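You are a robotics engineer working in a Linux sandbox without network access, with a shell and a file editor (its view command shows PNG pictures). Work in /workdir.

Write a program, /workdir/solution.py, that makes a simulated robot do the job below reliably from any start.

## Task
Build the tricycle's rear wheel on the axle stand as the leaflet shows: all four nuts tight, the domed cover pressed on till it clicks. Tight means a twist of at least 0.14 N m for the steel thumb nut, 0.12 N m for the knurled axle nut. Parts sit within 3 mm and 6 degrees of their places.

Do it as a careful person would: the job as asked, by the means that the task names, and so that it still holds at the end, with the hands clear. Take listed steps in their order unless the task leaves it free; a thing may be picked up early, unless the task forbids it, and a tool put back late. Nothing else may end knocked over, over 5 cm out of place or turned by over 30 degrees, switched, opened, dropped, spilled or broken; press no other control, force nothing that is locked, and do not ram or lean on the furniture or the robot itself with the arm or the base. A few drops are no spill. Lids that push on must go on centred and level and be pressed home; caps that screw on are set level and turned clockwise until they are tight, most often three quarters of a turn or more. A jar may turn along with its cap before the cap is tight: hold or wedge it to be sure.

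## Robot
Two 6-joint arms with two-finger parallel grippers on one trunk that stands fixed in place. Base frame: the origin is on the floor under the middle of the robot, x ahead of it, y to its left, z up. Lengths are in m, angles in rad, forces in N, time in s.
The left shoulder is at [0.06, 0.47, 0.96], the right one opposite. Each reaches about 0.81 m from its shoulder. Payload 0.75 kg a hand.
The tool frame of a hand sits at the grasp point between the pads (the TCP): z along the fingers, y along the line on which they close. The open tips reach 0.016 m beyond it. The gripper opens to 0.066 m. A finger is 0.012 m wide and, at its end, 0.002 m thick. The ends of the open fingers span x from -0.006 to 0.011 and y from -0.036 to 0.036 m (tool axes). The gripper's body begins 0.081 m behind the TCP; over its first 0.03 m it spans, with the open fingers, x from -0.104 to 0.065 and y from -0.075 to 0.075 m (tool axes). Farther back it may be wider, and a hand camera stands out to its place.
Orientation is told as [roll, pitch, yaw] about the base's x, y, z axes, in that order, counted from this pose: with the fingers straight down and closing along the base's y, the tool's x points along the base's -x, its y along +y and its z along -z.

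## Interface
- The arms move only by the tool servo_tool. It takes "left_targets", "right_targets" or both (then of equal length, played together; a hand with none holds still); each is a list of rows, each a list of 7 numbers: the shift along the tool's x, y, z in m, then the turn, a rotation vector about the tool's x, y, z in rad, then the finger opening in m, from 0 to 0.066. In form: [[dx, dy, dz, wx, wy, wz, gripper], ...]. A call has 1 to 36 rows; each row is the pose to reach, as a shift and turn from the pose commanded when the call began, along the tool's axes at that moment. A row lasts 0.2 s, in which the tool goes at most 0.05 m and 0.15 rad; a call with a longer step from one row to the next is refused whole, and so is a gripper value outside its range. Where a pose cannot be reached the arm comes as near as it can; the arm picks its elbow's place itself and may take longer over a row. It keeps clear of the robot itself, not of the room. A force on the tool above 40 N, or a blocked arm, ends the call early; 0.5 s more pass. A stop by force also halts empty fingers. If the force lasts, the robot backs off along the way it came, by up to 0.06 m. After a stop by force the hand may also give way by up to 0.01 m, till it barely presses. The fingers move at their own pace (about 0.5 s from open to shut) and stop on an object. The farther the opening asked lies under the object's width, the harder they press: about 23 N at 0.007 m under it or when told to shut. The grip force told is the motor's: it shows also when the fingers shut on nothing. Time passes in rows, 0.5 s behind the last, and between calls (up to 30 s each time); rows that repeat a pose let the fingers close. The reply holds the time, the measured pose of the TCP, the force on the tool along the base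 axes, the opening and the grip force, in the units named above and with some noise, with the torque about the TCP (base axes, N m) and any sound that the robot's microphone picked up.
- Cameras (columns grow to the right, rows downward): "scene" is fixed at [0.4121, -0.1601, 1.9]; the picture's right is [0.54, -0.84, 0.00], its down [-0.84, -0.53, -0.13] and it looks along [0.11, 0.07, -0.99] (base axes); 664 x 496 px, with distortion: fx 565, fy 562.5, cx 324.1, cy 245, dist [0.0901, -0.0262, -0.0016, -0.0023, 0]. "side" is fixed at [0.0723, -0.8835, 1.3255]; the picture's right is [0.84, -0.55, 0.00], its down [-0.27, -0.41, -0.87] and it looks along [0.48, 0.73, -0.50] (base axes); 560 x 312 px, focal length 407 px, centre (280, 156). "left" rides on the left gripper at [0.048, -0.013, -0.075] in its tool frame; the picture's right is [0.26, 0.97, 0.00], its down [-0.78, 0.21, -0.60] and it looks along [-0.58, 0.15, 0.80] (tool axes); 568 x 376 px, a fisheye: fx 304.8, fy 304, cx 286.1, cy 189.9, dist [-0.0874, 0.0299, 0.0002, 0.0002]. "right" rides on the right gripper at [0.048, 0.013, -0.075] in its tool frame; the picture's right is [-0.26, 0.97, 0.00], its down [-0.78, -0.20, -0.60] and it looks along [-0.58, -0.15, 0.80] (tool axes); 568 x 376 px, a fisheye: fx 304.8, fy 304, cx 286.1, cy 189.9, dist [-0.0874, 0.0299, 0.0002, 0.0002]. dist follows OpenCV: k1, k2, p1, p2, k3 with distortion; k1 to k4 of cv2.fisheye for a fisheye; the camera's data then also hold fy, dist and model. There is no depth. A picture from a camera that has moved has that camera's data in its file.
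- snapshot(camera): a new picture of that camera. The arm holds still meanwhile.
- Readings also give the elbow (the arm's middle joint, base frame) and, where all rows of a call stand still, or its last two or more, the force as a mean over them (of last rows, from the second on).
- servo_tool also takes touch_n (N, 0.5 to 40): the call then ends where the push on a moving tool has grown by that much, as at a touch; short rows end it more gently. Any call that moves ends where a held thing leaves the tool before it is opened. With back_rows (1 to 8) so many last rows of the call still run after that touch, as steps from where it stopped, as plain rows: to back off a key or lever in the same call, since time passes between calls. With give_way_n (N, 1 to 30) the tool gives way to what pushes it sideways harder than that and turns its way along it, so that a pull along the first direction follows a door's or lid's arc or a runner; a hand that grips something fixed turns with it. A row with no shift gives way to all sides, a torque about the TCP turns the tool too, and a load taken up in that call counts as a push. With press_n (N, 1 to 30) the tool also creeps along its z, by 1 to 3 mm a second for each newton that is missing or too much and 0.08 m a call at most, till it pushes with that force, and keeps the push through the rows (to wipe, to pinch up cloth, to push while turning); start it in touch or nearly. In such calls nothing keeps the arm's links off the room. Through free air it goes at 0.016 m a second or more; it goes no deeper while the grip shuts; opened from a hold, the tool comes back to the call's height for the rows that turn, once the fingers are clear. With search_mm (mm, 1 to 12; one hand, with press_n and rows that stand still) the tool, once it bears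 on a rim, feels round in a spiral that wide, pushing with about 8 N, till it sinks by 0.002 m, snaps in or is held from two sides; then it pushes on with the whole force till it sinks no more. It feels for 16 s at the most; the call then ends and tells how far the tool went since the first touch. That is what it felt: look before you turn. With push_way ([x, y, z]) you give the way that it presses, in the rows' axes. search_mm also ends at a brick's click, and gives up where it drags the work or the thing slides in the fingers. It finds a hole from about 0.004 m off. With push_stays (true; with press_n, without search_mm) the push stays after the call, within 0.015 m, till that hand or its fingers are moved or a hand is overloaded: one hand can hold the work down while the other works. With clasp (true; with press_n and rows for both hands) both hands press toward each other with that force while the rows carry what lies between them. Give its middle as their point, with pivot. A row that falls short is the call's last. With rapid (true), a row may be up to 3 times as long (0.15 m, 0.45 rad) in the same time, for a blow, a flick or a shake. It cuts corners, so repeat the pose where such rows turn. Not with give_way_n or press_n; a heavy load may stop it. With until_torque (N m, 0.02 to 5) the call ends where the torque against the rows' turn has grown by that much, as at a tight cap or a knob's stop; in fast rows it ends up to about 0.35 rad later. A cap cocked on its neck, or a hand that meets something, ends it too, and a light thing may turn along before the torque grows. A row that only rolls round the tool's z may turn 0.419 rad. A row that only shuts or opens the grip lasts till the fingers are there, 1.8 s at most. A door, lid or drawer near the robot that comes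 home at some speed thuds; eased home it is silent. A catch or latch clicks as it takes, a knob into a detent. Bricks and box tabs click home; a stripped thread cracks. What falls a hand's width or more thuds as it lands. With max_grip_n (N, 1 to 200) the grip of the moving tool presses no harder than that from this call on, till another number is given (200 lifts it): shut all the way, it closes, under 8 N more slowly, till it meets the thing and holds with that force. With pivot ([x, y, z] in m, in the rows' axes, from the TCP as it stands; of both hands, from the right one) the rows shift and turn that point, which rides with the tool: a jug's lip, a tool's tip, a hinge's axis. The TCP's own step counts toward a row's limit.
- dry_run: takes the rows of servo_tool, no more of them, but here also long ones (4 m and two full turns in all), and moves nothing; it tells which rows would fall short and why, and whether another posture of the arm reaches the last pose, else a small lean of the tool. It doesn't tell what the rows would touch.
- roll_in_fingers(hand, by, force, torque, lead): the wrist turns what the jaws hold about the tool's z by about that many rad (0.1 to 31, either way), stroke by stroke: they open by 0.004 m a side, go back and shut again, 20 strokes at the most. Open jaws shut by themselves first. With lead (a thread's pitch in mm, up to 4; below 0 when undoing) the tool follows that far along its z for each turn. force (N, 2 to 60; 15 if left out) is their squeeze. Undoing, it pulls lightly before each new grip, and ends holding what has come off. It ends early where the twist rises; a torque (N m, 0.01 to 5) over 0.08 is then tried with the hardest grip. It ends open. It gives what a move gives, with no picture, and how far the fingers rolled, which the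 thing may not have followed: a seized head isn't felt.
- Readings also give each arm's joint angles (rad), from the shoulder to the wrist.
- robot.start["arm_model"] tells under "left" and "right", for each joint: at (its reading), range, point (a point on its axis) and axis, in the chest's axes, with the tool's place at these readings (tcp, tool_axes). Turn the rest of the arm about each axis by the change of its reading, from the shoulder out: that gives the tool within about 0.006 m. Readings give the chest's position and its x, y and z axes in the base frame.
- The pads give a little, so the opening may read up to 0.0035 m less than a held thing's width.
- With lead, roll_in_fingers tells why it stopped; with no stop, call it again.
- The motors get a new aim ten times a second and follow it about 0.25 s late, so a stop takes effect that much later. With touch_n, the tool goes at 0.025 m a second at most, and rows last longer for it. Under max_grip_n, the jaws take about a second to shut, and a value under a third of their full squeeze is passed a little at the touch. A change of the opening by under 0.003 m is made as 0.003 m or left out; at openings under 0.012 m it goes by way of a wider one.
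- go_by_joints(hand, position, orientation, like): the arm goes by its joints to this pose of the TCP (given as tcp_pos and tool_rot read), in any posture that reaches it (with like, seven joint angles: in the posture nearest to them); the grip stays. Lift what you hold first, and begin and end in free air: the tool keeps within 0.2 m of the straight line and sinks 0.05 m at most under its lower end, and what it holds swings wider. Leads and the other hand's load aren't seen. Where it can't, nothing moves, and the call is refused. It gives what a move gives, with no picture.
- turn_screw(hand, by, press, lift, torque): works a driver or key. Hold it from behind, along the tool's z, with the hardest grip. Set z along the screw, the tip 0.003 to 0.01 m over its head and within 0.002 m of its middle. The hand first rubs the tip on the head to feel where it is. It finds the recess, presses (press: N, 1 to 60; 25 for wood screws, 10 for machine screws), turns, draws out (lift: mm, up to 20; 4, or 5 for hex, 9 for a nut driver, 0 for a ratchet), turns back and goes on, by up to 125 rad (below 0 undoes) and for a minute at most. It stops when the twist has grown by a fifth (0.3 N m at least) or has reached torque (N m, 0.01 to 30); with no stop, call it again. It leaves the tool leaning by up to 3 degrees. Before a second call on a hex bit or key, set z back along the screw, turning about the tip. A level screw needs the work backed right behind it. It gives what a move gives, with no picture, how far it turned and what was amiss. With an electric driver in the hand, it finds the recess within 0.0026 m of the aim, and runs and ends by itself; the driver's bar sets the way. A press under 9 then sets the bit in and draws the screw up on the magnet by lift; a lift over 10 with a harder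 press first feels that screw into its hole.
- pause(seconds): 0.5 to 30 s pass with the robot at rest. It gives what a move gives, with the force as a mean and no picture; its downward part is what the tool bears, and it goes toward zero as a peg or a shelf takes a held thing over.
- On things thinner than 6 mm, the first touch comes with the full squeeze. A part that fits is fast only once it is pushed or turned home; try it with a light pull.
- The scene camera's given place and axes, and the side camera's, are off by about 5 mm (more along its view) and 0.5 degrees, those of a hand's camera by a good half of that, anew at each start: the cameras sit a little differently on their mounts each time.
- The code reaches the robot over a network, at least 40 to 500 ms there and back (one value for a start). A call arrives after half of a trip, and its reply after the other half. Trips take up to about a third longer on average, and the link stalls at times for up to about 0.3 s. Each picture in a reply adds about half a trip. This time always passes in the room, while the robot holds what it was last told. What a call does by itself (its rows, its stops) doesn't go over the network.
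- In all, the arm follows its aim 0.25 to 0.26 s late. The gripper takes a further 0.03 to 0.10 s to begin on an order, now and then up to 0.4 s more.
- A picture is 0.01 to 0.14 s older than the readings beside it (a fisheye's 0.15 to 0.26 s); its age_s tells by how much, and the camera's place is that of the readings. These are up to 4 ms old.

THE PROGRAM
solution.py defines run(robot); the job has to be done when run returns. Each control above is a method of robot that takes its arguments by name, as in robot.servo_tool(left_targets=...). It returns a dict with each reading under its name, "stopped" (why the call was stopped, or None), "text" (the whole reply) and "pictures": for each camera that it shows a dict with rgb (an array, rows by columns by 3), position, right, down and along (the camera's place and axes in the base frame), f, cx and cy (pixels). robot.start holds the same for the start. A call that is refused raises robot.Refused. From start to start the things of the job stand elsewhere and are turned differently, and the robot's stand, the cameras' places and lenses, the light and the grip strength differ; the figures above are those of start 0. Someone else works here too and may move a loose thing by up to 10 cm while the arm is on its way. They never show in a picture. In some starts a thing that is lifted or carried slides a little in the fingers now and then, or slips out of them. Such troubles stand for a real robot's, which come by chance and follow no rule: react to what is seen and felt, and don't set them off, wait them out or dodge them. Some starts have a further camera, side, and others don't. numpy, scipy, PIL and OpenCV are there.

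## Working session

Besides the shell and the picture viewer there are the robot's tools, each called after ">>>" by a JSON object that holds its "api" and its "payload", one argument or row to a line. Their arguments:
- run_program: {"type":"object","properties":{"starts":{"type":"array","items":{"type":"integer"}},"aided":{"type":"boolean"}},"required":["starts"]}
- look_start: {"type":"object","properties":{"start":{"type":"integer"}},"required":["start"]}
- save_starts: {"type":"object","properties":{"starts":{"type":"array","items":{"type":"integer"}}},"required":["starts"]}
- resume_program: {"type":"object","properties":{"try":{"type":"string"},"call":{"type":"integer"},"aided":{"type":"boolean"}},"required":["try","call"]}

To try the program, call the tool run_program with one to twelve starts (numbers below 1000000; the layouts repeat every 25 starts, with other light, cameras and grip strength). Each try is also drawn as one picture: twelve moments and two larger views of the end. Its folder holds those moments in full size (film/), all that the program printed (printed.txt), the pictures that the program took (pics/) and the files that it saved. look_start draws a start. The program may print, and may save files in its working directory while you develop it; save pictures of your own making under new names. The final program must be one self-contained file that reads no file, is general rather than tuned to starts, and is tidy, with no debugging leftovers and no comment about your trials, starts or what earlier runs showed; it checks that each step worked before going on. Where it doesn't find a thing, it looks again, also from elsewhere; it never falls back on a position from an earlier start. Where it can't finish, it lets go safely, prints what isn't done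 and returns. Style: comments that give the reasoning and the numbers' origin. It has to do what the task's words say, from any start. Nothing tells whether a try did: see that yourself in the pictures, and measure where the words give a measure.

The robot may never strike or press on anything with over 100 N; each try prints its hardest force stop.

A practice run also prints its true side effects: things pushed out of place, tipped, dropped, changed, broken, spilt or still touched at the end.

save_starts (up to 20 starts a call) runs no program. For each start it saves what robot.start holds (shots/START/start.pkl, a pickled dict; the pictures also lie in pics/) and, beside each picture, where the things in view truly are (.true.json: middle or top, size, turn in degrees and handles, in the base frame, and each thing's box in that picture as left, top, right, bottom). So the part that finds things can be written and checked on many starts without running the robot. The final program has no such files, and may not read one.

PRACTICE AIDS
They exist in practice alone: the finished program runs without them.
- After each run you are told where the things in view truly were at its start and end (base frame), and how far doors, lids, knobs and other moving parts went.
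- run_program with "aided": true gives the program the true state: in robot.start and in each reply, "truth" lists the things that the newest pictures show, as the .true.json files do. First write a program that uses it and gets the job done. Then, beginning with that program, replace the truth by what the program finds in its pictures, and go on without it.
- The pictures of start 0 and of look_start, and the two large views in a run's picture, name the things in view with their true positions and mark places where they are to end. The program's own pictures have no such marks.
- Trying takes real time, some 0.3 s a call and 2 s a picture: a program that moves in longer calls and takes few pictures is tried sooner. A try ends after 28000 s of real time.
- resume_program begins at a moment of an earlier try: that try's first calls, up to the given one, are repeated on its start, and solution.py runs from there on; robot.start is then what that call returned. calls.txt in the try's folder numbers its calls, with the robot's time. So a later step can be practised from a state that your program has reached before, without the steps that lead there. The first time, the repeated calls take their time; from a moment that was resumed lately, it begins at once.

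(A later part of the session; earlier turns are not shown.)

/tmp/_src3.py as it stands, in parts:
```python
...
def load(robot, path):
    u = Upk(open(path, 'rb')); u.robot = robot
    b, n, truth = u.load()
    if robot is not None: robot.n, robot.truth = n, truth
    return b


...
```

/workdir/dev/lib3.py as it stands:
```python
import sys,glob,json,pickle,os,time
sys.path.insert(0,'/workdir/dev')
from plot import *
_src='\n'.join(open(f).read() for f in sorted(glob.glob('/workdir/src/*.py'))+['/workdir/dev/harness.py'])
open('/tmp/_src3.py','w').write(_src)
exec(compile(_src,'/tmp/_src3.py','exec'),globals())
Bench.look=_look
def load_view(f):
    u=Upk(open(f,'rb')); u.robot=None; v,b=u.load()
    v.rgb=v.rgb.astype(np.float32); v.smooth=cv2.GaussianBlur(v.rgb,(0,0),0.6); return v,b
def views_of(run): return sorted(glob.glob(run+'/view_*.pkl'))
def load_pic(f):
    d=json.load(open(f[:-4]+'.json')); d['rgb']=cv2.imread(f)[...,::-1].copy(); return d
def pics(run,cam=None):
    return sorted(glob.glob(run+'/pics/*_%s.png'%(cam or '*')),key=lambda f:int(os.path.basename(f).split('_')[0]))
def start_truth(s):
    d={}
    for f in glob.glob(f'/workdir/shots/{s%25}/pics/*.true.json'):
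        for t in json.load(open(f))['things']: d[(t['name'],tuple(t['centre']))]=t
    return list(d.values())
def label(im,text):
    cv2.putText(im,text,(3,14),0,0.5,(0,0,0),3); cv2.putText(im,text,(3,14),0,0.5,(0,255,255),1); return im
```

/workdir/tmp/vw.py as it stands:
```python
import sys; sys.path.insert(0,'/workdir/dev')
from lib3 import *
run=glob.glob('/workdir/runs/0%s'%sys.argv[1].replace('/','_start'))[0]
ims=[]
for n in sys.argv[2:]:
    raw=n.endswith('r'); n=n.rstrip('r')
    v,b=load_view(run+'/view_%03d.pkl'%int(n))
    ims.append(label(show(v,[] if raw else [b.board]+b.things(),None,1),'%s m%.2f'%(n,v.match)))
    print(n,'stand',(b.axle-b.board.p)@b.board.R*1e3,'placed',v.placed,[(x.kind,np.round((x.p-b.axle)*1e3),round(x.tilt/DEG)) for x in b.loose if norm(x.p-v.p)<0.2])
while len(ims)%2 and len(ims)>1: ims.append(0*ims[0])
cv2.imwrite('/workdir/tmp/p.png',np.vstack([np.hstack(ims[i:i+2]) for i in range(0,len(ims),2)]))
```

View /workdir/runs/037_start54/film.png

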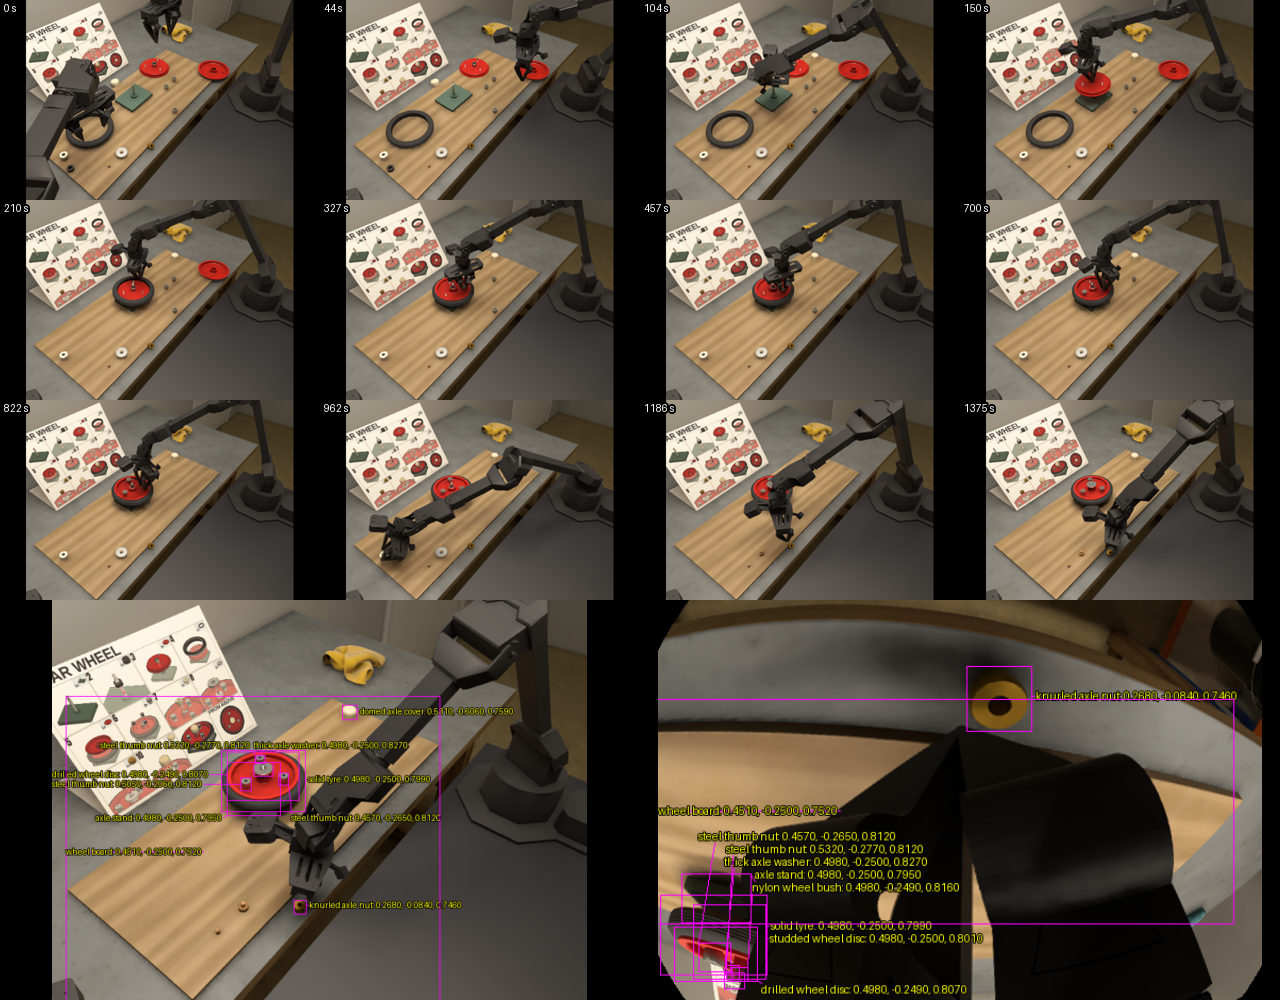

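```bash
cd /workdir; sed -n '/state 09/,$p' runs/037_start68/out.txt | cut -c1-200 | grep -v "truth" | head -40; sed -n '/state 06/,$p' runs/037_start63/out.txt | cut -c1-200 | grep -v "truth"| head -40;  sed -n '/state 10/,$p' runs/037_start65/out.txt | cut -c1-200 | grep -v "truth"| head -24; python3 - <<'E'
import pickle,glob
for r in sorted(glob.glob('/workdir/runs/037_*')):
    L=pickle.load(open(r+'/log.pkl','rb'))
    x=[(e['n'],[l for l in e['rep']['text'].split('\n') if 'out of reach' in l][0].split('(')[1][7:45]) for e in L if 'out of reach' in e['rep'].get('text','')]
    print(r[-2:],len(x),x[:4])
E
```

```text
== state 09 at call 645, t=1193, cpu=74
   real 53 min
 [647] pick axle nut right at [-212.3  -77.3    1.5] tilt 90 slant 45 az -175 seat ease 0.69
 [649] view not placed
Trying again: the axle nut is not where it was seen.
== state mishap649 at call 649, t=1203, cpu=76
 [656] pick axle nut right at [-213.   -77.6    1.7] tilt 90 slant 45 az -176 seat ease 0.69
Trying again: the axle nut is not where it was seen.
== state mishap658 at call 658, t=1224, cpu=78
 [665] pick axle nut right at [-212.1  -77.9    1.8] tilt 90 slant 45 az -177 seat ease 0.68
Trying again: the axle nut is not where it was seen.
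== state mishap667 at call 667, t=1245, cpu=78
 [674] pick axle nut right at [-211.2  -77.7    1.5] tilt 90 slant 45 az -177 seat ease 0.68
 [676] view not placed
      settle 4 [-12.1  20.    0.8] [ -6.9 -16.6 -50.4]
      settle 6 [ -7.   40.5 -11.2] [  2.  -23.8 -72. ]
Trying again: the axle nut is not between the fingers.
== state mishap687 at call 687, t=1305, cpu=80
Stopped: row 9 steps farther than a row can; nothing moved. Not done: axle nut, cover.
The hands could not be cleared: row 9 steps farther than a row can; nothing moved.
!end: calls 698 t=1317 cpu=83
== state 06 at call 401, t=945, cpu=64
   real 42 min
 [401] turn wheel from -15 by -55
 [407]   closed 18.9 of 19.8 31.8 moved [-0.1 -0.   0.1]
 [408]   glide   az 39 -> -19 (-19) [ 1.  -0.2  1. ] Tz 0.12 w 18.9 t 959.8
 [412]   now at -70
 [414] pick thumb nut right at [-238.8 -207.1   11.5] tilt 180 slant 140 az 16 seat ease 0.00
 [420]   closed 18.9 of 19.8 31.5 moved [-0.1 -1.1 -0.2]
 [422]   hold m 0.70/0.66 n 114 shift [0.  0.2 2.6] turn [-1.6  0.7  0. ] w 18.9 est-true [-0.5  1.7  1.9] z 23.3 tilt 180 yaw -45.0
 [422] set down right
 [424]   hold m 0.58/0.54 n 113 shift [0.5 0.1 0. ] turn [0.1 0.1 0.8] w 18.9 est-true [-0.1  2.3  1. ] z 18.3 tilt 90 yaw -170.0
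 [485] survey: missing 0
 [499] survey: missing 0
Stopped: the thumb nut is nowhere to be seen. Not done: thumb nut, bush, washer, axle nut, cover.
settles 95 mean tries 0.94 err pct [1.1 1.7 2.8]
!end: calls 506 t=1238 cpu=133
== state 10 at call 748, t=1544, cpu=113
   real 67 min
 [750] view not placed
 [750] pick cover right at [-183.4   -8.5   -1. ] tilt 0 slant 35 az 90 seat ease 0.69
 [752] view not placed
Trying again: the cover is not where it was seen.
== state mishap752 at call 752, t=1556, cpu=115
 [759] pick cover right at [-184.3   -7.3   -0.5] tilt 0 slant 35 az 90 seat ease 0.68
 [761] view not placed
Trying again: the cover is not where it was seen.
== state mishap761 at call 761, t=1574, cpu=117
 [768] pick cover right at [-184.5   -7.1   -0.4] tilt 0 slant 35 az 90 seat ease 0.69
 [770] view not placed
Trying again: the cover is not where it was seen.
== state mishap770 at call 770, t=1591, cpu=119
 [777] pick cover right at [-184.6   -7.3   -0.4] tilt 0 slant 35 az 90 seat ease 0.69
 [779] view not placed
Trying again: the cover is not where it was seen.
== state mishap779 at call 779, t=1609, cpu=120
 [786] pick cover right at [-184.6   -7.1   -0.3] tilt 0 slant 35 az 90 seat ease 0.68
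 [788] view not placed
Trying again: the cover is not where it was seen.
== state mishap788 at call 788, t=1627, cpu=122
 [795] pick cover right at [-184.6   -7.3   -0.3] tilt 0 slant 35 az 90 seat ease 0.69
51 0 []
52 0 []
54 44 [(584, "the arm would meet the robot's body; s"), (585, "the arm would meet the robot's body; s"), (586, "the arm would meet the robot's body; s"), (587, "the arm would meet the robot's body; s")]
57 0 []
60 0 []
61 0 []
62 0 []
63 0 []
65 0 []
66 0 []
68 15 [(648, " the arm would meet the robot's body; "), (657, " the arm would meet the robot's body; "), (666, " the arm would meet the robot's body; "), (675, " the arm would meet the robot's body; ")]
72 0 []
```

```bash
cd /workdir; python3 tmp/vw.py 37/65 750 752 759 761 | cut -c1-300; grep -n "not placed" runs/037_start65/out.txt | wc -l; grep -c "not placed" runs/037_start*/out.txt | tr '\n' ' '
```

```text
750 stand [32.9  2.7  0. ] placed False [('cover', array([-182.,  -15.,    1.]), 15)]
752 stand [32.9  2.7  0. ] placed False [('cover', array([-183.,   -8.,   -1.]), 0)]
759 stand [32.9  2.7  0. ] placed True [('cover', array([-183.,   -8.,   -1.]), 0)]
761 stand [32.9  2.7  0. ] placed False [('cover', array([-184.,   -7.,   -1.]), 0)]
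32
runs/037_start51/out.txt:5 runs/037_start52/out.txt:10 runs/037_start54/out.txt:6 runs/037_start57/out.txt:5 runs/037_start60/out.txt:1 runs/037_start61/out.txt:0 runs/037_start62/out.txt:7 runs/037_start63/out.txt:1 runs/037_start65/out.txt:32 runs/037_start66/out.txt:8 runs/037_start68/out.txt:4 runs/037_start72/out.txt:4 
```

View /workdir/tmp/p.png

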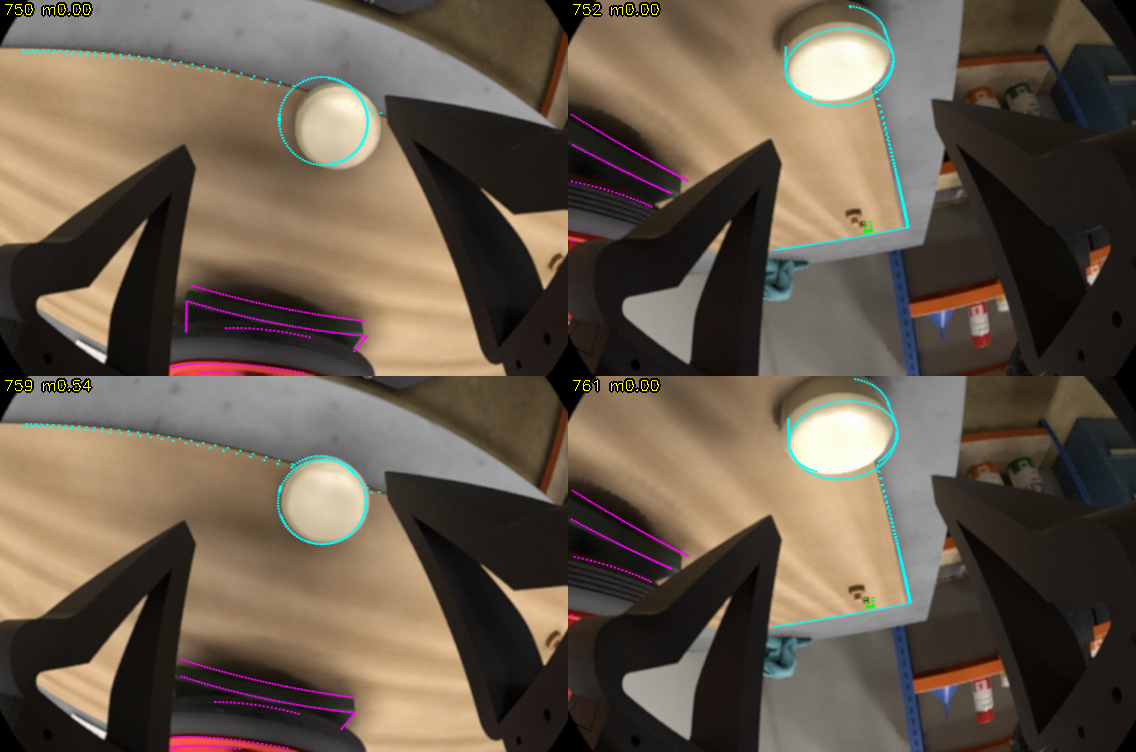

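```bash
cd /workdir; sed -n '1,/state 10/p' runs/037_start65/out.txt | grep -v "settle\|real\|closed\|push" | cut -c1-150 | awk '/not placed/{printf "%s ",$1; next}{print}' | head -150
```

```text
 [14] survey: missing 0
   collar err [0.  2.5 1.4] tilt 33/38 m 0.86
   bush err [-2.1  0.2  0.2] tilt 0/0 m 0.72
   axle nut err [-0.6  2.2 -0.3] tilt 0/0 m 0.83
   cover err [-1.6 -0.   0.4] tilt 15/0 m 0.86
== state 00 at call 14, t=40, cpu=26
 [17] pick collar left at [-203.8  220.    -1. ] tilt 36 slant 30 az 179 seat ease 0.16
 [27]   hold m 0.71/0.60 n 100 shift [-0.2  0.3 -0. ] turn [ 2.8  1.1 -0.2] w 20.8 est-true [-0.1  2.4 -1.5] z 21.3 tilt 39 yaw -23.0
 [27] set down left
 [29]   hold m 0.74/0.67 n 103 shift [-0.1 -0.1 -0.2] turn [ 0.2 -0.1  0. ] w 20.8 est-true [ 0.8  3.6 -0.8] z 22.3 tilt 1 yaw 141.0
 [37] pick collar right at [-161.3   98.5   -0. ] tilt 0 slant 40 az 80 seat ease 0.46
 [46]   hold m 0.75/0.71 n 113 shift [ 0.8 -0.2  0.7] turn [-0.2 -1.7  0. ] w 20.6 est-true [ 0.4  0.4 -0.2] z 34.3 tilt 1 yaw 143.0
 [46] put on collar ease 0.43 
 [48]   hold m 0.72/0.67 n 115 shift [-0.3  0.1 -0. ] turn [-0.3  0.4  0. ] w 20.6 est-true [1.2 0.1 0. ] z 104.3 tilt 2 yaw 92.0
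 [50]   hold m 0.71/0.66 n 115 shift [-0. -0. -0.] turn [ 0.1 -0.2  0. ] w 20.6 est-true [ 0.6  0.7 -0.2] z 99.3 tilt 1 yaw 92.0
 [53]   hold m 0.66/0.60 n 115 shift [ 0.1  0.  -0.1] turn [-0.  -0.4  0. ] w 20.6 est-true [ 0.9  0.6 -0.1] z 94.3 tilt 1 yaw 93.0
 [53]   line_up [-0.4  0.5 94.2] tilt [ 0.1 -0.5  0.2]
 [61]   slide_on [ 0.2  0.  24.7] tilt [-0.2  0.1  0.2]
 [62]   hold m 0.39/0.34 n 96 shift [0. 0. 0.] turn [0. 0. 0.] w 20.6 est-true [ 0.3  0.4 -0. ] z 24.3 tilt 2 yaw 93.0
 [66]   gauge m 0.63/0.56 n 120 [-0.6 -0.5 24.2] tilt 1.1 est-true [ 0.2  0.1 -0.1] z 24.3 tilt 0 yaw 93.0
== state 01 at call 66, t=150, cpu=33
 [68] pick studded disc right at [  67.1 -209.8    0.4] tilt 1 slant 35 az 11 seat ease 0.46
 [75]   hold m 0.55/0.51 n 319 shift [ 0.4 -0.1  0.2] turn [ 0.3 -0.2 -0.6] w 21.2 est-true [-0.3 -0.3  0.2] z 23.3 tilt 1 yaw -89.0
 [75] put on studded disc ease 0.45 
 [77]   hold m 0.53/0.48 n 317 shift [ 0.1 -0.  -0.1] turn [ 0.2  0.1 -0.1] w 21.2 est-true [ 0.  -0.3  0.5] z 98.3 tilt 1 yaw -70.0
 [81]   hold m 0.53/0.47 n 318 shift [-0.  0. -0.] turn [ 0.  -0.1 -0. ] w 21.2 est-true [0.5 0.2 0.6] z 98.3 tilt 0 yaw -69.0
 [83]   hold m 0.52/0.47 n 317 shift [-0.  0. -0.] turn [ 0.  0. -0.] w 21.2 est-true [ 0.6 -0.7  0.8] z 93.3 tilt 1 yaw -69.0
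 [83]   line_up [-0.5 -0.1 95.1] tilt [-0.1  0.2  0.1]
 [87]   wiggle [ 1.2 -0.2 69.2] tilt [-0.2 -0.5  0.2]
 [89]   wiggle [ 1.3 -0.3 68.7] tilt [-0.2 -0.4  0. ]
 [90]   slide_on [ 1.8 -0.4 68. ] tilt [-0.  -0.7 -0. ]
 [91]   hold m 0.52/0.42 n 306 shift [-1.   0.   0.1] turn [ 0.3  6.2 -1.6] w 21.0 est-true [ 0.6 -0.4 -0. ] z 60.3 tilt 5 yaw -73.0
 [95]   gauge m 0.76/0.62 n 140 [-0.4 -0.2 35.9] tilt 0.1 est-true [ 0.5  0.4 -0.4] z 36.3 tilt 0 yaw -73.0
== state 02 at call 95, t=200, cpu=36
 [98] pick tyre left at [ -3.4 243.4  -0.1] tilt 0 slant 30 az 0 seat ease 0.20
 [110]   hold m 0.88/0.86 n 154 shift [-0.1  0.8  0.6] turn [ 0.1  0.1 -0.5] w 19.2 est-true [-1.4  0.8 -1. ] z 30.3 tilt 0 yaw -89.0
 [112]   hold m 0.85/0.83 n 154 shift [ 0.2 -0.  -0.2] turn [ 0.  -0.1 -0.6] w 19.2 est-true [-0.9  2.1 -3. ] z 129.3 tilt 0 yaw -127.0
 [114]   hold m 0.86/0.84 n 153 shift [ 0.1 -0.  -0.1] turn [ 0.  -0.  -0.4] w 19.2 est-true [-0.8  1.9 -2.8] z 131.3 tilt 0 yaw -127.0
 [114] pick tyre right at [-175.5  103.7  129.8] tilt 0 slant 30 az 38 seat ease 0.20
Trying again: the tyre is not where it was seen.
== state mishap116 at call 116, t=238, cpu=40
 [122]   hold m 0.84/0.82 n 153 shift [ 0.1 -0.  -0.1] turn [ 0.1 -0.  -0.4] w 19.2 est-true [-0.9  1.8 -2.2] z 131.3 tilt 0 yaw -127.0
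 [124]   hold m 0.83/0.81 n 153 shift [ 0.1  0.  -0. ] turn [-0.   0.  -0.4] w 19.2 est-true [-1.   1.1 -2.5] z 129.3 tilt 0 yaw -127.0
 [124] pick tyre right at [-174.7  103.9  128.1] tilt 0 slant 30 az 38 seat ease 0.20
 [136]   hold m 0.89/0.83 n 95 shift [-0.9 -1.9 -3.1] turn [-0.9  4.7  0.4] w 18.4 est-true [ 1.4 -0.1  0.9] z 120.3 tilt 4 yaw -123.0
 [136] put on tyre ease 0.53 
 [138]   hold m 0.88/0.78 n 118 shift [-1.6  0.1 -7.1] turn [-0.7 -0.6  0.7] w 17.6 est-true [ 0.1 -0.1 -0.4] z 91.3 tilt 1 yaw -139.0
 [144]   hold m 0.91/0.87 n 114 shift [ 0.2  0.  -0.1] turn [-0.  -0.1  0.2] w 17.6 est-true [ 0.5  0.8 -0.3] z 54.3 tilt 1 yaw -140.0
 [147]   hold m 0.90/0.84 n 111 shift [ 0.1 -0.  -0. ] turn [-0.  -0.   0.2] w 17.6 est-true [ 1.4  0.8 -1. ] z 50.3 tilt 0 yaw -140.0
 [152]   hold m 0.88/0.80 n 111 shift [-0.  0. -0.] turn [-0.  -0.   0.2] w 17.6 est-true [ 1.1  0.8 -0.5] z 49.3 tilt 0 yaw -140.0
 [152]   line_up [-0.   0.4 50.1] tilt [ 0.  -0.   0.2]
 [153]   slide_on [-0.5 -0.4 40.2] tilt [ 0.1  0.2 -0.2]
 [154]   hold m 0.87/0.82 n 70 shift [0.1 0.  0. ] turn [-0.  -0.1 -0.2] w 17.6 est-true [ 0.9  0.2 -0.4] z 39.3 tilt 0 yaw -140.0
 [158] stand shifted [0.7 1.5 0. ] match 0.62/0.58
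 [158]   gauge None
[160]  [160]   gauge m 0.59/0.45 n 339 [ 0.2 -1.1 38.2] tilt 1.4 est-true [ 2.1  2.2 -1.3] z 39.3 tilt 0 yaw -141.0
== state 03 at call 160, t=301, cpu=44
 [162] pick drilled disc right at [ -62.6 -381.3    0.5] tilt 0 slant 40 az -89 seat ease 0.35
[170]  [170]   hold m 0.58/0.53 n 351 shift [1.  0.2 0. ] turn [ 0.2  0.3 -0.2] w 30.8 est-true [ 1.2 -0.1  0.2] z 28.3 tilt 0 yaw -99.0
 [170] put on drilled disc ease 0.40 
 [173]   hold m 0.55/0.51 n 352 shift [-0.1  0.  -0.1] turn [ 0.   0.1 -0.2] w 31.0 est-true [ 0.9  0.9 -0.7] z 105.3 tilt 1 yaw 48.0
 [176] stand shifted [-1.  -1.1  0. ] match 0.64/0.71
 [176]   hold m 0.56/0.52 n 352 shift [-0.1 -0.1 -0. ] turn [ 0.1 -0.1 -0.1] w 31.0 est-true [ 0.4  0.7 -0.1] z 72.3 tilt 1 yaw 48.0
 [180]   hold m 0.59/0.54 n 337 shift [-0.  0. -0.] turn [ 0. -0. -0.] w 31.0 est-true [ 1.2  1.  -0.3] z 69.3 tilt 1 yaw 48.0
 [183]   hold m 0.60/0.53 n 338 shift [ 0. -0. -0.] turn [-0.  0. -0.] w 31.0 est-true [ 0.8  0.7 -0.9] z 68.3 tilt 1 yaw 48.0
 [183]   line_up [-0.3  0.2 70.4] tilt [-0.2  0.1  0.1]
 [185]   wiggle [ 0.8 -0.4 60.4] tilt [ 0.  -0.2  0. ]
 [188]   wiggle [ 1.4 -0.2 50.2] tilt [ 0.2 -0.2  0.1]
 [188]   slide_on [ 1.4 -0.2 50.2] tilt [ 0.2 -0.2  0.1]
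 [189]   hold m 0.38/0.32 n 271 shift [0. 0. 0.] turn [0. 0. 0.] w 30.6 est-true [ 0.3  0.8 -0.1] z 47.3 tilt 2 yaw 45.0
 [193]   gauge m 0.71/0.63 n 291 [ 0.7  0.3 50.2] tilt 1.0 est-true [ 0.4  0.7 -0.1] z 50.3 tilt 0 yaw 45.0
== state 04 at call 193, t=364, cpu=48
 [195] pick thumb nut right at [ -71.2 -251.5   -0. ] tilt 0 slant 30 az 60 seat ease 0.84
 [203]   hold m 0.76/0.70 n 111 shift [ 0.8  0.2 -0.7] turn [-0.1 -0.1  0. ] w 18.8 est-true [ 0.4  1.1 -0.8] z 30.3 tilt 0 yaw -119.0
 [203] put on thumb nut ease 0.84 angle 42
 [205]   hold m 0.69/0.63 n 111 shift [-0.3 -0.  -0. ] turn [-0.1 -0.  -0. ] w 18.8 est-true [ 1.1  0.4 -0.7] z 107.3 tilt 0 yaw -145.0
 [211]   hold m 0.73/0.66 n 111 shift [-0.4  0.1  0.4] turn [ 0.2 -0.4  0. ] w 18.8 est-true [ 0.1 -0.  -0.8] z 72.3 tilt 0 yaw -145.0
 [213]   hold m 0.73/0.71 n 111 shift [-0.3 -0.   0.2] turn [-0.  -0.1  0. ] w 18.8 est-true [-0.4 -0.4 -0.2] z 66.3 tilt 2 yaw -145.0
 [213]   line_up [-0.7  0.4 66.1] tilt [ 0.2 -0.2 -0.4]
 [215]   wiggle [ 0.2 -1.  57.3] tilt [-0.  -0.3 -0.1]
 [215]   slide_on [ 0.2 -1.  57.3] tilt [-0.  -0.3 -0.1]
 [216]   hold m 0.68/0.60 n 111 shift [-0.2  0.1  0.2] turn [-0.1 -0.8  0. ] w 18.8 est-true [-1.3 -0.1 -0.7] z 58.3 tilt 0 yaw -144.0
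 [217]   glide   az 35 -> 20 (20) [ 0.8 -0.3  1.5] Tz 0.03 w 18.8 t 406.4
 [221]   gauge m 0.71/0.68 n 118 [-0.7  0.  57.3] tilt 1.4 est-true [-0.4  1.  -1. ] z 58.3 tilt 0 yaw -160.0
 [221] screw
 [221] turn wheel from 47 by -39
 [232] stand shifted [-2.1  2.3  0. ] match 0.52/0.60
 [232]   now at 8
 [234] stand shifted [ 1.5 -2.6  0. ] match 0.52/0.49
 [237]   glide 0.07  az 77 -> -13 (-13) [0.2 7.5 1.4] Tz 0.11 w 18.6 t 440.9
[247]  [247]   gauge None
[258]  [258]   gauge None
[269]  [269]   gauge None
 [274]   glide 0.07  az 77 -> -12 (-13) [1.  7.2 2. ] Tz 0.08 w 18.4 t 538.6
[280]  [280]   gauge None
 [287]   glide 0.07  az 77 -> -12 (-13) [-0.1 15.   1.2] Tz 0.13 w 18.4 t 572.7
 [289]   glide 0.07 STOP az 77 -> 74 (-13) [-1.8  2.2  0.9] Tz -0.11 w 18.8 t 576.7
 [294]   glide 0.2 STOP az 77 -> 10 (-13) [ 3.  28.7  1.5] Tz -0.12 w 18.6 t 588.2
 [298]   glide 0.2 STOP az 77 -> 48 (-13) [-1.4 19.6 -0.7] Tz -0.09 w 18.4 t 597.0
 [302]   glide 0.14 STOP az 77 -> 51 (-13) [-1.2 18.6 -0.7] Tz -0.04 w 18.4 t 605.1
 [305] tight after 6.4 turns
 [306]   gauge m 0.70/0.60 n 124 [ 0.2 -0.4 53.2] tilt 1.4 est-true [-2.5  0.2 -0.1] z 53.3 tilt 0 yaw 127.0
== state 05 at call 306, t=610, cpu=60
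 [306] turn wheel from -21 by -49
 [312]   glide   az 68 -> 16 (16) [0.4 1.6 0.4] Tz 0.09 w 18.8 t 621.2
 [316] stand shifted [-0.7  2.   0. ] match 0.61/0.61
 [316]   now at -71
 [318] pick thumb nut right at [-182.6 -141.1    0.1] tilt 0 slant 30 az 80 seat ease 0.73
 [326]   hold m 0.76/0.70 n 110 shift [ 1.   0.1 -0.6] turn [-0.5 -0.5  0. ] w 18.6 est-true [-1.9  0.3 -1.6] z 32.3 tilt 1 yaw -122.0
 [326] put on thumb nut ease 0.73 angle 49
 [328]   hold m 0.68/0.61 n 112 shift [-0.4  0.1 -0.1] turn [ 0.1  0.1 -0. ] w 18.6 est-true [-1.8  2.9 -1.2] z 107.3 tilt 1 yaw -171.0
 [332]   hold m 0.75/0.69 n 112 shift [-0.7  0.1  0.6] turn [ 0.4 -1.   0. ] w 18.6 est-true [-2.9  2.3 -0.2] z 72.3 tilt 1 yaw -171.0
 [336]   hold m 0.72/0.68 n 112 shift [ 0.  -0.  -0.1] turn [-0.1  0.4 -0. ] w 18.6 est-true [-1.9  3.1 -0.8] z 67.3 tilt 2 yaw -171.0
 [336]   line_up [ 0.3 -0.4 67.5] tilt [-0.1  0.5 -0. ]
 [338]   wiggle [ 0.6 -0.3 57.8] tilt [-0.  -0.2  0.1]
 [338]   slide_on [ 0.6 -0.3 57.8] tilt [-0.  -0.2  0.1]
 [339]   hold m 0.66/0.55 n 112 shift [-0.2 -0.   0.1] turn [-0.3 -0.7 -0. ] w 18.4 est-true [-2.9  2.  -0.5] z 58.3 tilt 0 yaw -170.0
 [340]   glide   az 32 -> 17 (17) [0.2 0.2 1.4] Tz 0.04 w 18.4 t 667.6
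 [344]   gauge m 0.70/0.68 n 119 [ 0.4  0.2 58.1] tilt 1.0 est-true [-2.9  2.8 -0.2] z 58.3 tilt 0 yaw 175.0
 [344] screw
 [344] turn wheel from 48 by -40
 [355] stand shifted [-0.6  2.   0. ] match 0.54/0.62
 [355]   now at 8
[357] [371]  [371]   gauge m 0.63/0.51 n 157 [-0.9  0.4 56.2] tilt 1.5 est-true [-2.1  1.8 -1.1] z 57.3 tilt 0 yaw 34.0
[382]  [382]   gauge None
[393]  [393]   gauge None
[404]  [404]   gauge m 0.65/0.60 n 157 [-0.6  0.3 53.6] tilt 1.4 est-true [-2.9  1.7 -0.7] z 54.3 tilt 0 yaw 124.0
 [411]   glide 0.07  az 77 -> -12 (-13) [ 0.7 11.3  1.1] Tz 0.11 w 18.4 t 834.9
 [413]   glide 0.07 STOP az 77 -> 75 (-13) [-0.7  5.6  1.7] Tz 0.04 w 18.4 t 838.9
 [417]   glide 0.2  az 77 -> -10 (-13) [-0.7 30.5  0.1] Tz 0.20 w 17.6 t 850.0
 [423]   glide 0.2  az 77 -> -11 (-13) [-0.7 29.3  0.3] Tz 0.23 w 17.6 t 864.7
 [426]   glide 0.14 STOP az 77 -> 45 (-13) [-0.3 19.1  0.1] Tz -0.04 w 18.4 t 873.2
 [429] tight after 6.7 turns
 [430] stand shifted [ 3.2 -1.9  0. ] match 0.56/0.56
 [430]   gauge m 0.70/0.62 n 109 [ 0.2 -0.8 52.9] tilt 1.4 est-true [-2.2  3.  -0.4] z 53.3 tilt 0 yaw 91.0
== state 06 at call 430, t=878, cpu=73
 [430] turn wheel from -25 by -45
 [437]   glide   az 66 -> 19 (18) [-0.3  0.3  0.4] Tz 0.15 w 18.8 t 890.8
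 [441] stand shifted [0.1 1.3 0. ] match 0.59/0.57
 [441]   now at -70
[443]  [443] pick thumb nut right at [ -81.2 -141.9   -0.1] tilt 0 slant 35 az 70 seat ease 0.88
[445] [451]  [451]   hold m 0.81/0.77 n 111 shift [-0.1  0.2  0.7] turn [-0.5 -1.2 -0. ] w 18.4 est-true [-1.6  2.  -1.1] z 30.3 tilt 0 yaw 145.0
 [451] put on thumb nut ease 0.84 angle 50
 [453]   hold m 0.74/0.69 n 109 shift [ 0.1 -0.1 -0.5] turn [-0.2  0.7 -0. ] w 18.4 est-true [-1.7  4.  -1.2] z 107.3 tilt 2 yaw 107.0
 [455]   hold m 0.79/0.74 n 110 shift [0.  0.1 0. ] turn [ 0.3 -0.3  0. ] w 18.4 est-true [-2.6  4.  -1.1] z 72.3 tilt 1 yaw 107.0
 [457]   hold m 0.73/0.67 n 110 shift [-0.5  0.   0.4] turn [-0.2 -0.3 -0. ] w 18.4 est-true [-2.6  4.4  0.3] z 67.3 tilt 2 yaw 107.0
 [457]   line_up [-0.7  0.3 67.6] tilt [-0.2 -0.2  0.1]
 [458]   slide_on [-0.1  0.1 58.4] tilt [-0.1  0.   0.1]
[459]  [459]   hold m 0.69/0.63 n 110 shift [-0.2  0.1  0. ] turn [-0.  -0.5 -0. ] w 18.4 est-true [-3.2  3.7  0.1] z 58.3 tilt 1 yaw 107.0
 [460]   glide   az 33 -> 18 (18) [0.2 0.7 1.1] Tz 0.02 w 18.4 t 930.4
```

```bash
cd /workdir; python3 tmp/vw.py 37/65 160 247 357 443 | cut -c1-100
```

```text
160 stand [41.9  2.   0. ] placed False []
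247 stand [39.2  0.3  0. ] placed False [('cover', array([-188.,  -13.,    1.]), 15), ('thumb nut', 
357 stand [38.5  3.9  0. ] placed False [('thumb nut', array([ -77., -147.,    0.]), 0)]
443 stand [41.7  2.5  0. ] placed False [('thumb nut', array([ -80., -145.,    0.]), 0)]
```

View /workdir/tmp/p.png

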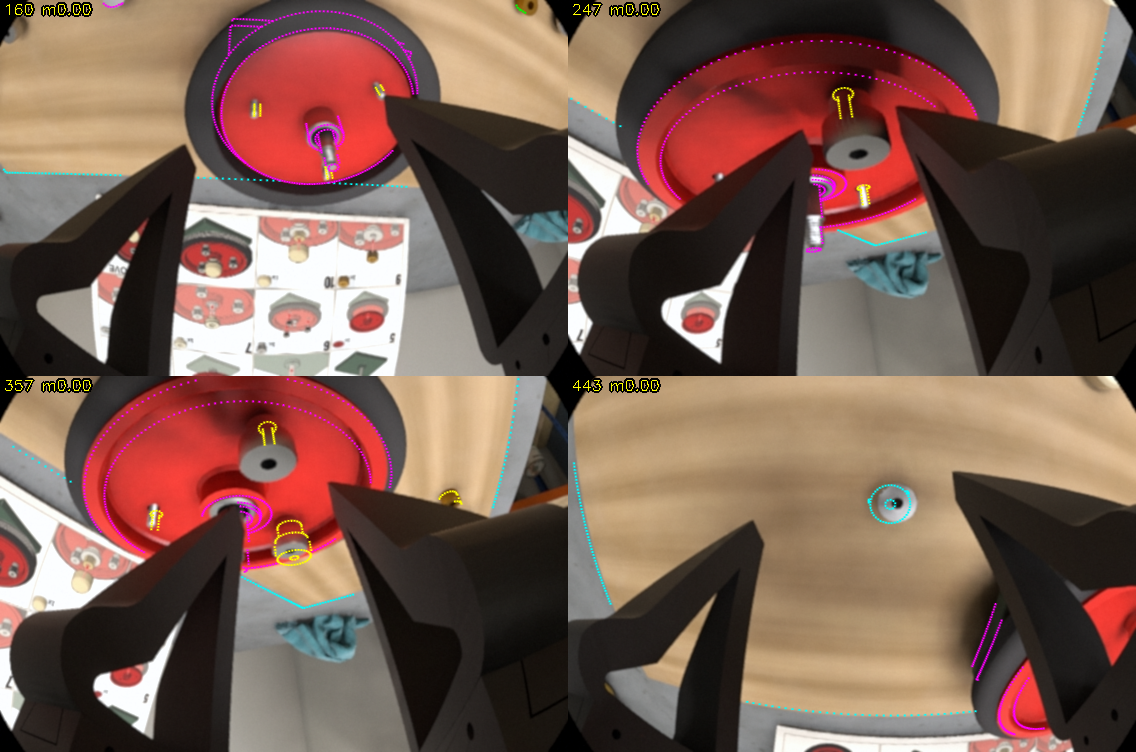

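```bash
cd /workdir; sed -n 80,317p src/b_fit.py
```

```text
class Shape:
    """A part's form in its own frame (mm in, m stored): solids that hide, and edges that show.

    tubes: (x, y, inner radius, outer radius, bottom, top); boxes: (low corner, high corner);
    rings: (x, y, radius, height), round edges; walls: (x, y, radius, bottom, top), cylinders whose
    two outlines show; lines: (from, to), straight edges; bends: (radius of the fillet's middle,
    its height, fillet radius, +1 above or -1 below), rounded outer shoulders.
    """

    def __init__(self, tubes=(), boxes=(), rings=(), walls=(), lines=(), bends=()):
        self.tubes = np.array(tubes, float).reshape(-1, 6) * MM
        self.boxes = np.array(boxes, float).reshape(-1, 2, 3) * MM
        self.rings = np.array(rings, float).reshape(-1, 4) * MM
        self.walls = np.array(walls, float).reshape(-1, 5) * MM
        self.lines = np.array(lines, float).reshape(-1, 2, 3) * MM
        self.bends = np.array(bends, float).reshape(-1, 4) * MM

    def joined(self, other, place, central, names=("tubes", "rings", "walls")):
        """This shape with what of another one, upright at `place`, is centred on the z axis, or is not."""
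        x, y, z = place
        shifts = {"tubes": (x, y, 0, 0, z, z), "rings": (x, y, 0, z), "walls": (x, y, 0, z, z)}
        both = copy.copy(self)
        for name in names:
            rows = getattr(other, name) + shifts[name]
            rows = rows[(np.hypot(rows[:, 0], rows[:, 1]) < 1 * MM) == central]
            setattr(both, name, np.vstack([getattr(self, name), rows]))
        return both

    def outline(self, eye, step):
        """Edge points seen from `eye`, `step` radians apart: places, tangents, the edge's number."""
        points, tangents = [], []

        def straight(a, b):
            n = int(np.clip(norm(b - a) / (step * norm((a + b) / 2 - eye)), 2, 120))
            points.append(a + np.outer((np.arange(n) + 0.5) / n, b - a))
            tangents.append(np.tile(unit(b - a), (n, 1)))

        def spokes(centre, r):
            n = int(np.clip(2 * np.pi * r / (step * norm(centre - eye)), 10, 200))
            a = np.arange(n) * 2 * np.pi / n
            return np.c_[np.cos(a), np.sin(a), 0 * a]

        for x, y, r, z in self.rings:
            out = spokes(np.array([x, y, z]), r)
            points.append((x, y, z) + r * out)
            tangents.append(cross(UP, out))
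        for x, y, r, z0, z1 in self.walls:
            to_eye = eye[:2] - (x, y)
            half = np.arccos(min(r / (norm(to_eye) + 1e-9), 1.0))
            for side in (1, -1):
                foot = np.array([x, y, 0]) + r * heading(azimuth_of(to_eye) + side * half)
                straight(*(foot + UP * z for z in (z0, z1)[::side]))
        for a, b in self.lines:
            straight(a, b)
        for r, z, fillet, side in self.bends:
            out = spokes(UP * z, r + fillet)
            sight = eye - (r * out + UP * z)
            facing = unit(np.outer((sight * out).sum(1), -UP) + sight[:, 2:] * out) * np.sign(sight[:, 2:])
            keep = facing[:, 2] * side >= 0     # where the fillet's surface turns away from the eye
            points.append((r * out + UP * z + fillet * facing)[keep])
            tangents.append(cross(facing, unit(sight))[keep])
        number = np.concatenate([np.full(len(p), i) for i, p in enumerate(points)])
        return np.vstack(points), np.vstack(tangents), number

    def blocks(self, X, eye, slack=0.15 * MM):
        """Which sight lines from the points X to `eye` pass through a solid."""
        d = eye - X
        d[np.abs(d) < 1e-9] = 1e-9
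        hit = np.zeros(len(X), bool)
        if len(self.tubes):
            x, y, inner, outer, z0, z1 = (c[:, None] for c in self.tubes.T)
            ox, oy = X[:, 0] - x, X[:, 1] - y
            a, b, c = d[:, 0] ** 2 + d[:, 1] ** 2, ox * d[:, 0] + oy * d[:, 1], ox * ox + oy * oy
            root = np.sqrt(np.maximum(b * b - a * (c - (outer - slack) ** 2), 0))
            ta, tb = (z0 + slack - X[:, 2]) / d[:, 2], (z1 - slack - X[:, 2]) / d[:, 2]
            t0 = np.maximum(np.maximum(np.minimum(ta, tb), (-b - root) / a), 0)
            t1 = np.minimum(np.minimum(np.maximum(ta, tb), (-b + root) / a), 1)
            widest = np.maximum(a * t0 * t0 + 2 * b * t0 + c, a * t1 * t1 + 2 * b * t1 + c)
            hit |= ((t1 > t0) & (widest > (inner + slack) ** 2)).any(0)
        for low, high in self.boxes:
            ta, tb = (low + slack - X) / d, (high - slack - X) / d
            hit |= np.minimum(np.maximum(ta, tb).min(1), 1) > np.maximum(np.minimum(ta, tb).max(1), 0)
        return hit

    def distance(self, X):
        """From the points X to the nearest solid; 0 inside."""
        gaps = [np.linalg.norm(np.maximum(np.maximum(low - X, X - high), 0), axis=1) for low, high in self.boxes]
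        for x, y, inner, outer, z0, z1 in self.tubes:
            r = np.hypot(X[:, 0] - x, X[:, 1] - y)
            gaps.append(np.hypot(r - np.clip(r, inner, outer), X[:, 2] - np.clip(X[:, 2], z0, z1)))
        return np.min(gaps, 0)


class Body:
    """A shape at a pose. `prior` (set by `expect`) frees it in a fit."""

    def __init__(self, kind, p, R=None):
        self.kind, self.shape = kind, SHAPES.get(kind) or Shape()
        self.p = np.array(p, float)
        self.R = np.eye(3) if R is None else np.array(R)
        self.prior, self.resting, self.merit, self.match = None, False, 0.0, 1.0
        self.views = []     # the pictures that last showed it from close by

    def copy(self):
        return copy.copy(self)

    def within(self, p, R):
        """This body as seen from the frame at p, R."""
        return Body(self.kind, (self.p - p) @ R, R.T @ self.R)

    def borne_by(self, p, R):
        """Where this body is when the frame that it is given in is at p, R."""
        return Body(self.kind, p + R @ self.p, R @ self.R)

    @property
    def middle(self):
        return self.p + self.axis * HEIGHT[self.kind] / 2

    @property
    def axis(self):
        return self.R[:, 2]

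    @property
    def tilt(self):
        return float(np.arccos(np.clip(self.R[2, 2], -1, 1)))


def expect(thing, shift, tilt, spin=None, axes=np.eye(3)):
    """Free a body or view in the next fit, with these deviations about its present pose."""
    sigma = np.r_[np.broadcast_to(shift, 3), tilt, tilt, tilt if spin is None else spin]
    frame = np.kron(np.eye(2), axes)
    thing.prior = (thing.p.copy(), thing.R.copy(), frame @ np.diag(sigma ** -2.0) @ frame.T)
    return thing


def visible_edges(view, body, others=(), spacing=3.0):
    """The body's edge points that the view shows: own-frame places, pixels, pixel normals, numbers."""
    local, tangent, number = body.shape.outline((view.p - body.p) @ body.R, spacing / view.focal[0])
    X = body.p + local @ body.R.T
    uv = view.project(X)
    keep = np.flatnonzero(view.shows(uv) & ((X - view.p) @ view.R[:, 2] > 0.01))
    for other in [body] + [o for o in others if o is not body]:
        keep = keep[~other.shape.blocks((X[keep] - other.p) @ other.R, (view.p - other.p) @ other.R)]
    along = unit(view.project(X[keep] + 1e-4 * tangent[keep] @ body.R.T) - uv[keep])
    return local[keep], uv[keep], along[:, ::-1] * (1, -1), number[keep]


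def find_edges(view, uv, normal, reach):
    """Along each normal, the offset (px) of the best colour edge within `reach`, and its strength."""
    s = np.arange(-reach - 1.5, reach + 1.51, 0.5)
    line = uv[:, None] + s[None, :, None] * normal[:, None]
    along = (normal[:, ::-1] * (1, -1))[:, None]
    colour = sum(view.sample(line + k * along) for k in (-1.2, 0, 1.2)) / 3
    step = np.linalg.norm(colour[:, 4:] - colour[:, :-4], axis=2) / 2
    # Dark parts have weak edges in absolute terms, so steps count relative to the brightness.
    step /= np.sqrt(colour[:, 2:-2].mean(2) / 100 + 0.25)
    s, middle = s[3:-3], step[:, 1:-1]
    peak = (middle >= step[:, :-2]) & (middle > step[:, 2:]) & view.shows(line[:, 3:-3], 1)
    merit = np.where(peak, middle / (middle + EDGE_STEP), 0) * np.exp(-0.5 * (s / (0.8 * reach)) ** 2)
    i, row = merit.argmax(1), np.arange(len(uv))
    a, b, c = step[row, i], step[row, i + 1], step[row, i + 2]
    offset = s[i] + 0.25 * np.clip((a - c) / np.minimum(a - 2 * b + c, -1e-6), -1, 1)
    return offset, np.where(merit[row, i] > 0, b * b / (b * b + EDGE_STEP ** 2), 0)


EDGE_STEP = 7.0     # colour change per pixel that counts as half an edge; grain gives about 2
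EDGE_SIGMA = 0.8    # px; neighbours err together, so more than the scatter of about 0.3 px


def fit(views, bodies, reaches=(5, 3, 2, 1.5), hiders=()):
    """Move the freed views and bodies until the bodies' edges lie on those of the pictures.

    Each gets `match` (share of the visible outline that lies on an edge), `all_round` (the same
    for the edges of the worst direction) and `seen` (how many points that is of). Each freed thing
    gets `cov`, its 6 x 6 covariance (shift, turn).
    """
    free = [t for t in list(views) + list(bodies) if t.prior is not None]
    slot = {id(t): slice(6 * i, 6 * i + 6) for i, t in enumerate(free)}
    for reach in reaches:
        groups = []
        for view in views:
            for body in bodies:
                local, uv, normal, _ = visible_edges(view, body, list(bodies) + list(hiders))
                if len(uv):
                    offset, strength = find_edges(view, uv, normal, reach)
                    groups.append((view, body, local, uv + normal * offset[:, None], normal, strength))
        for _ in range(3):
            H, g = np.zeros((6 * len(free),) * 2), np.zeros(6 * len(free))
            for t in free:
                p, R, information = t.prior
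                H[slot[id(t)], slot[id(t)]] = information
                g[slot[id(t)]] = information @ np.r_[p - t.p, rotvec(R @ t.R.T)]
            for t in list(views) + list(bodies):
                t.tally = np.zeros((2, 2, 2))
            for view, body, local, target, normal, strength in groups:
                X = body.p + local @ body.R.T
                uv = view.project(X + 1e-5 * np.vstack([np.zeros(3), np.eye(3)])[:, None])
                miss = ((target - uv[0]) * normal).sum(1)
                grad = ((uv[1:] - uv[0]) * normal).sum(2).T / 1e-5
                J = np.zeros((len(X), len(g)))
                for t, sign in ((body, 1), (view, -1)):
                    if t.prior is not None:
                        J[:, slot[id(t)]] = sign * np.c_[grad, cross(X - t.p, grad)]
                    t.tally += [normal.T * (strength / (1 + (miss / 0.9) ** 4)) @ normal, normal.T @ normal]
                weight = strength / (1 + (miss / (0.3 * reach)) ** 2) ** 2 / EDGE_SIGMA ** 2
                H += J.T @ (J * weight[:, None])
                g += J.T @ (weight * miss)
            if not free:
                break
            change = np.linalg.solve(H, g)
            for t in free:
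                t.p = t.p + change[slot[id(t)]][:3]
                t.R = turn(change[slot[id(t)]][3:]) @ t.R
    for t in list(views) + list(bodies):
        found, drawn = t.tally
        t.seen = round(np.trace(drawn))
        t.match = np.trace(found) / max(t.seen, 1)
        t.all_round = np.linalg.eigvals(np.linalg.solve(drawn + np.eye(2), found)).real.min()
    covariance = np.linalg.inv(H)
    for t in free:
        t.cov, t.prior = covariance[slot[id(t)], slot[id(t)]], None


def edge_map(view, blur):
    """Per pixel, how much of an edge is there and which way it runs (as a doubled angle)."""
    gx, gy = (cv2.Sobel(view.smooth, cv2.CV_32F, *order, scale=1 / 8) for order in ((1, 0), (0, 1)))
    xx, yy, xy = (gx * gx).sum(2), (gy * gy).sum(2), (gx * gy).sum(2)
    total = xx + yy + EDGE_STEP ** 2 * (view.smooth.mean(2) / 100 + 0.25)
    field = np.dstack([xx - yy, 2 * xy]) / total[..., None]
    field[view.hidden] = 0
    return cv2.GaussianBlur(field, (0, 0), blur)


def edge_agreement(view, field, uv, normal):
    """For each of many guesses (first axis of uv): how well the edges there run as the model's."""
    doubled = np.stack([normal[..., 0] ** 2 - normal[..., 1] ** 2, 2 * normal[..., 0] * normal[..., 1]], -1)
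    return ((view.sample(uv, field) * doubled).sum(-1) * view.shows(uv, 1)).mean(-1)
```

```bash
cd /workdir; cat > tmp/st1.py <<'E'
import sys; sys.path.insert(0,'/workdir/dev')
from lib3 import *
for run in sorted(glob.glob('/workdir/runs/037_*')):
    M=[];S=[];N=[];B=[]
    for f in views_of(run)[::3]:
        v,b=load_view(f)
        if v.placed: M.append(v.match)
        else: M.append(0)
        g=v.rgb.mean(2)
        if len(B)<8 and v.p[1]<0.0:
            # sharpness: strongest gradients against the same after a blur
            gr=lambda im: np.hypot(cv2.Sobel(im,5,1,0),cv2.Sobel(im,5,0,1))/8
            a=gr(g); c=gr(cv2.GaussianBlur(g,(0,0),1.5)); m=c>np.percentile(c,98)
            S.append(np.median(a[m]/c[m])); B.append(np.median(g))
            N.append(1.48*np.median(np.abs(g-cv2.GaussianBlur(g,(0,0),1.5))))
    M=np.array(M)
    print(run[-2:],'match pct',np.round(np.percentile(M,(10,25,50,75))*100),'sharp %.2f noise %.2f bright %.0f'%(np.median(S),np.median(N),np.median(B)))
E
python3 tmp/st1.py
```

```text
51 match pct [52. 57. 63. 69.] sharp 1.58 noise 1.00 bright 105
52 match pct [55. 59. 66. 70.] sharp 1.73 noise 1.35 bright 135
54 match pct [51. 58. 66. 73.] sharp 1.57 noise 1.36 bright 75
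57 match pct [51. 58. 64. 70.] sharp 1.64 noise 1.39 bright 53
60 match pct [57. 62. 65. 71.] sharp 1.66 noise 1.40 bright 114
61 match pct [65. 67. 71. 75.] sharp 1.65 noise 1.49 bright 145
62 match pct [61. 64. 69. 74.] sharp 1.67 noise 1.13 bright 80
63 match pct [56. 58. 64. 69.] sharp 1.46 noise 2.04 bright 101
65 match pct [ 0. 52. 58. 65.] sharp 1.48 noise 1.01 bright 96
66 match pct [52. 58. 62. 68.] sharp 1.62 noise 2.31 bright 77
68 match pct [55. 62. 69. 75.] sharp 1.68 noise 1.07 bright 100
72 match pct [58. 61. 66. 70.] sharp 1.82 noise 1.27 bright 129
```

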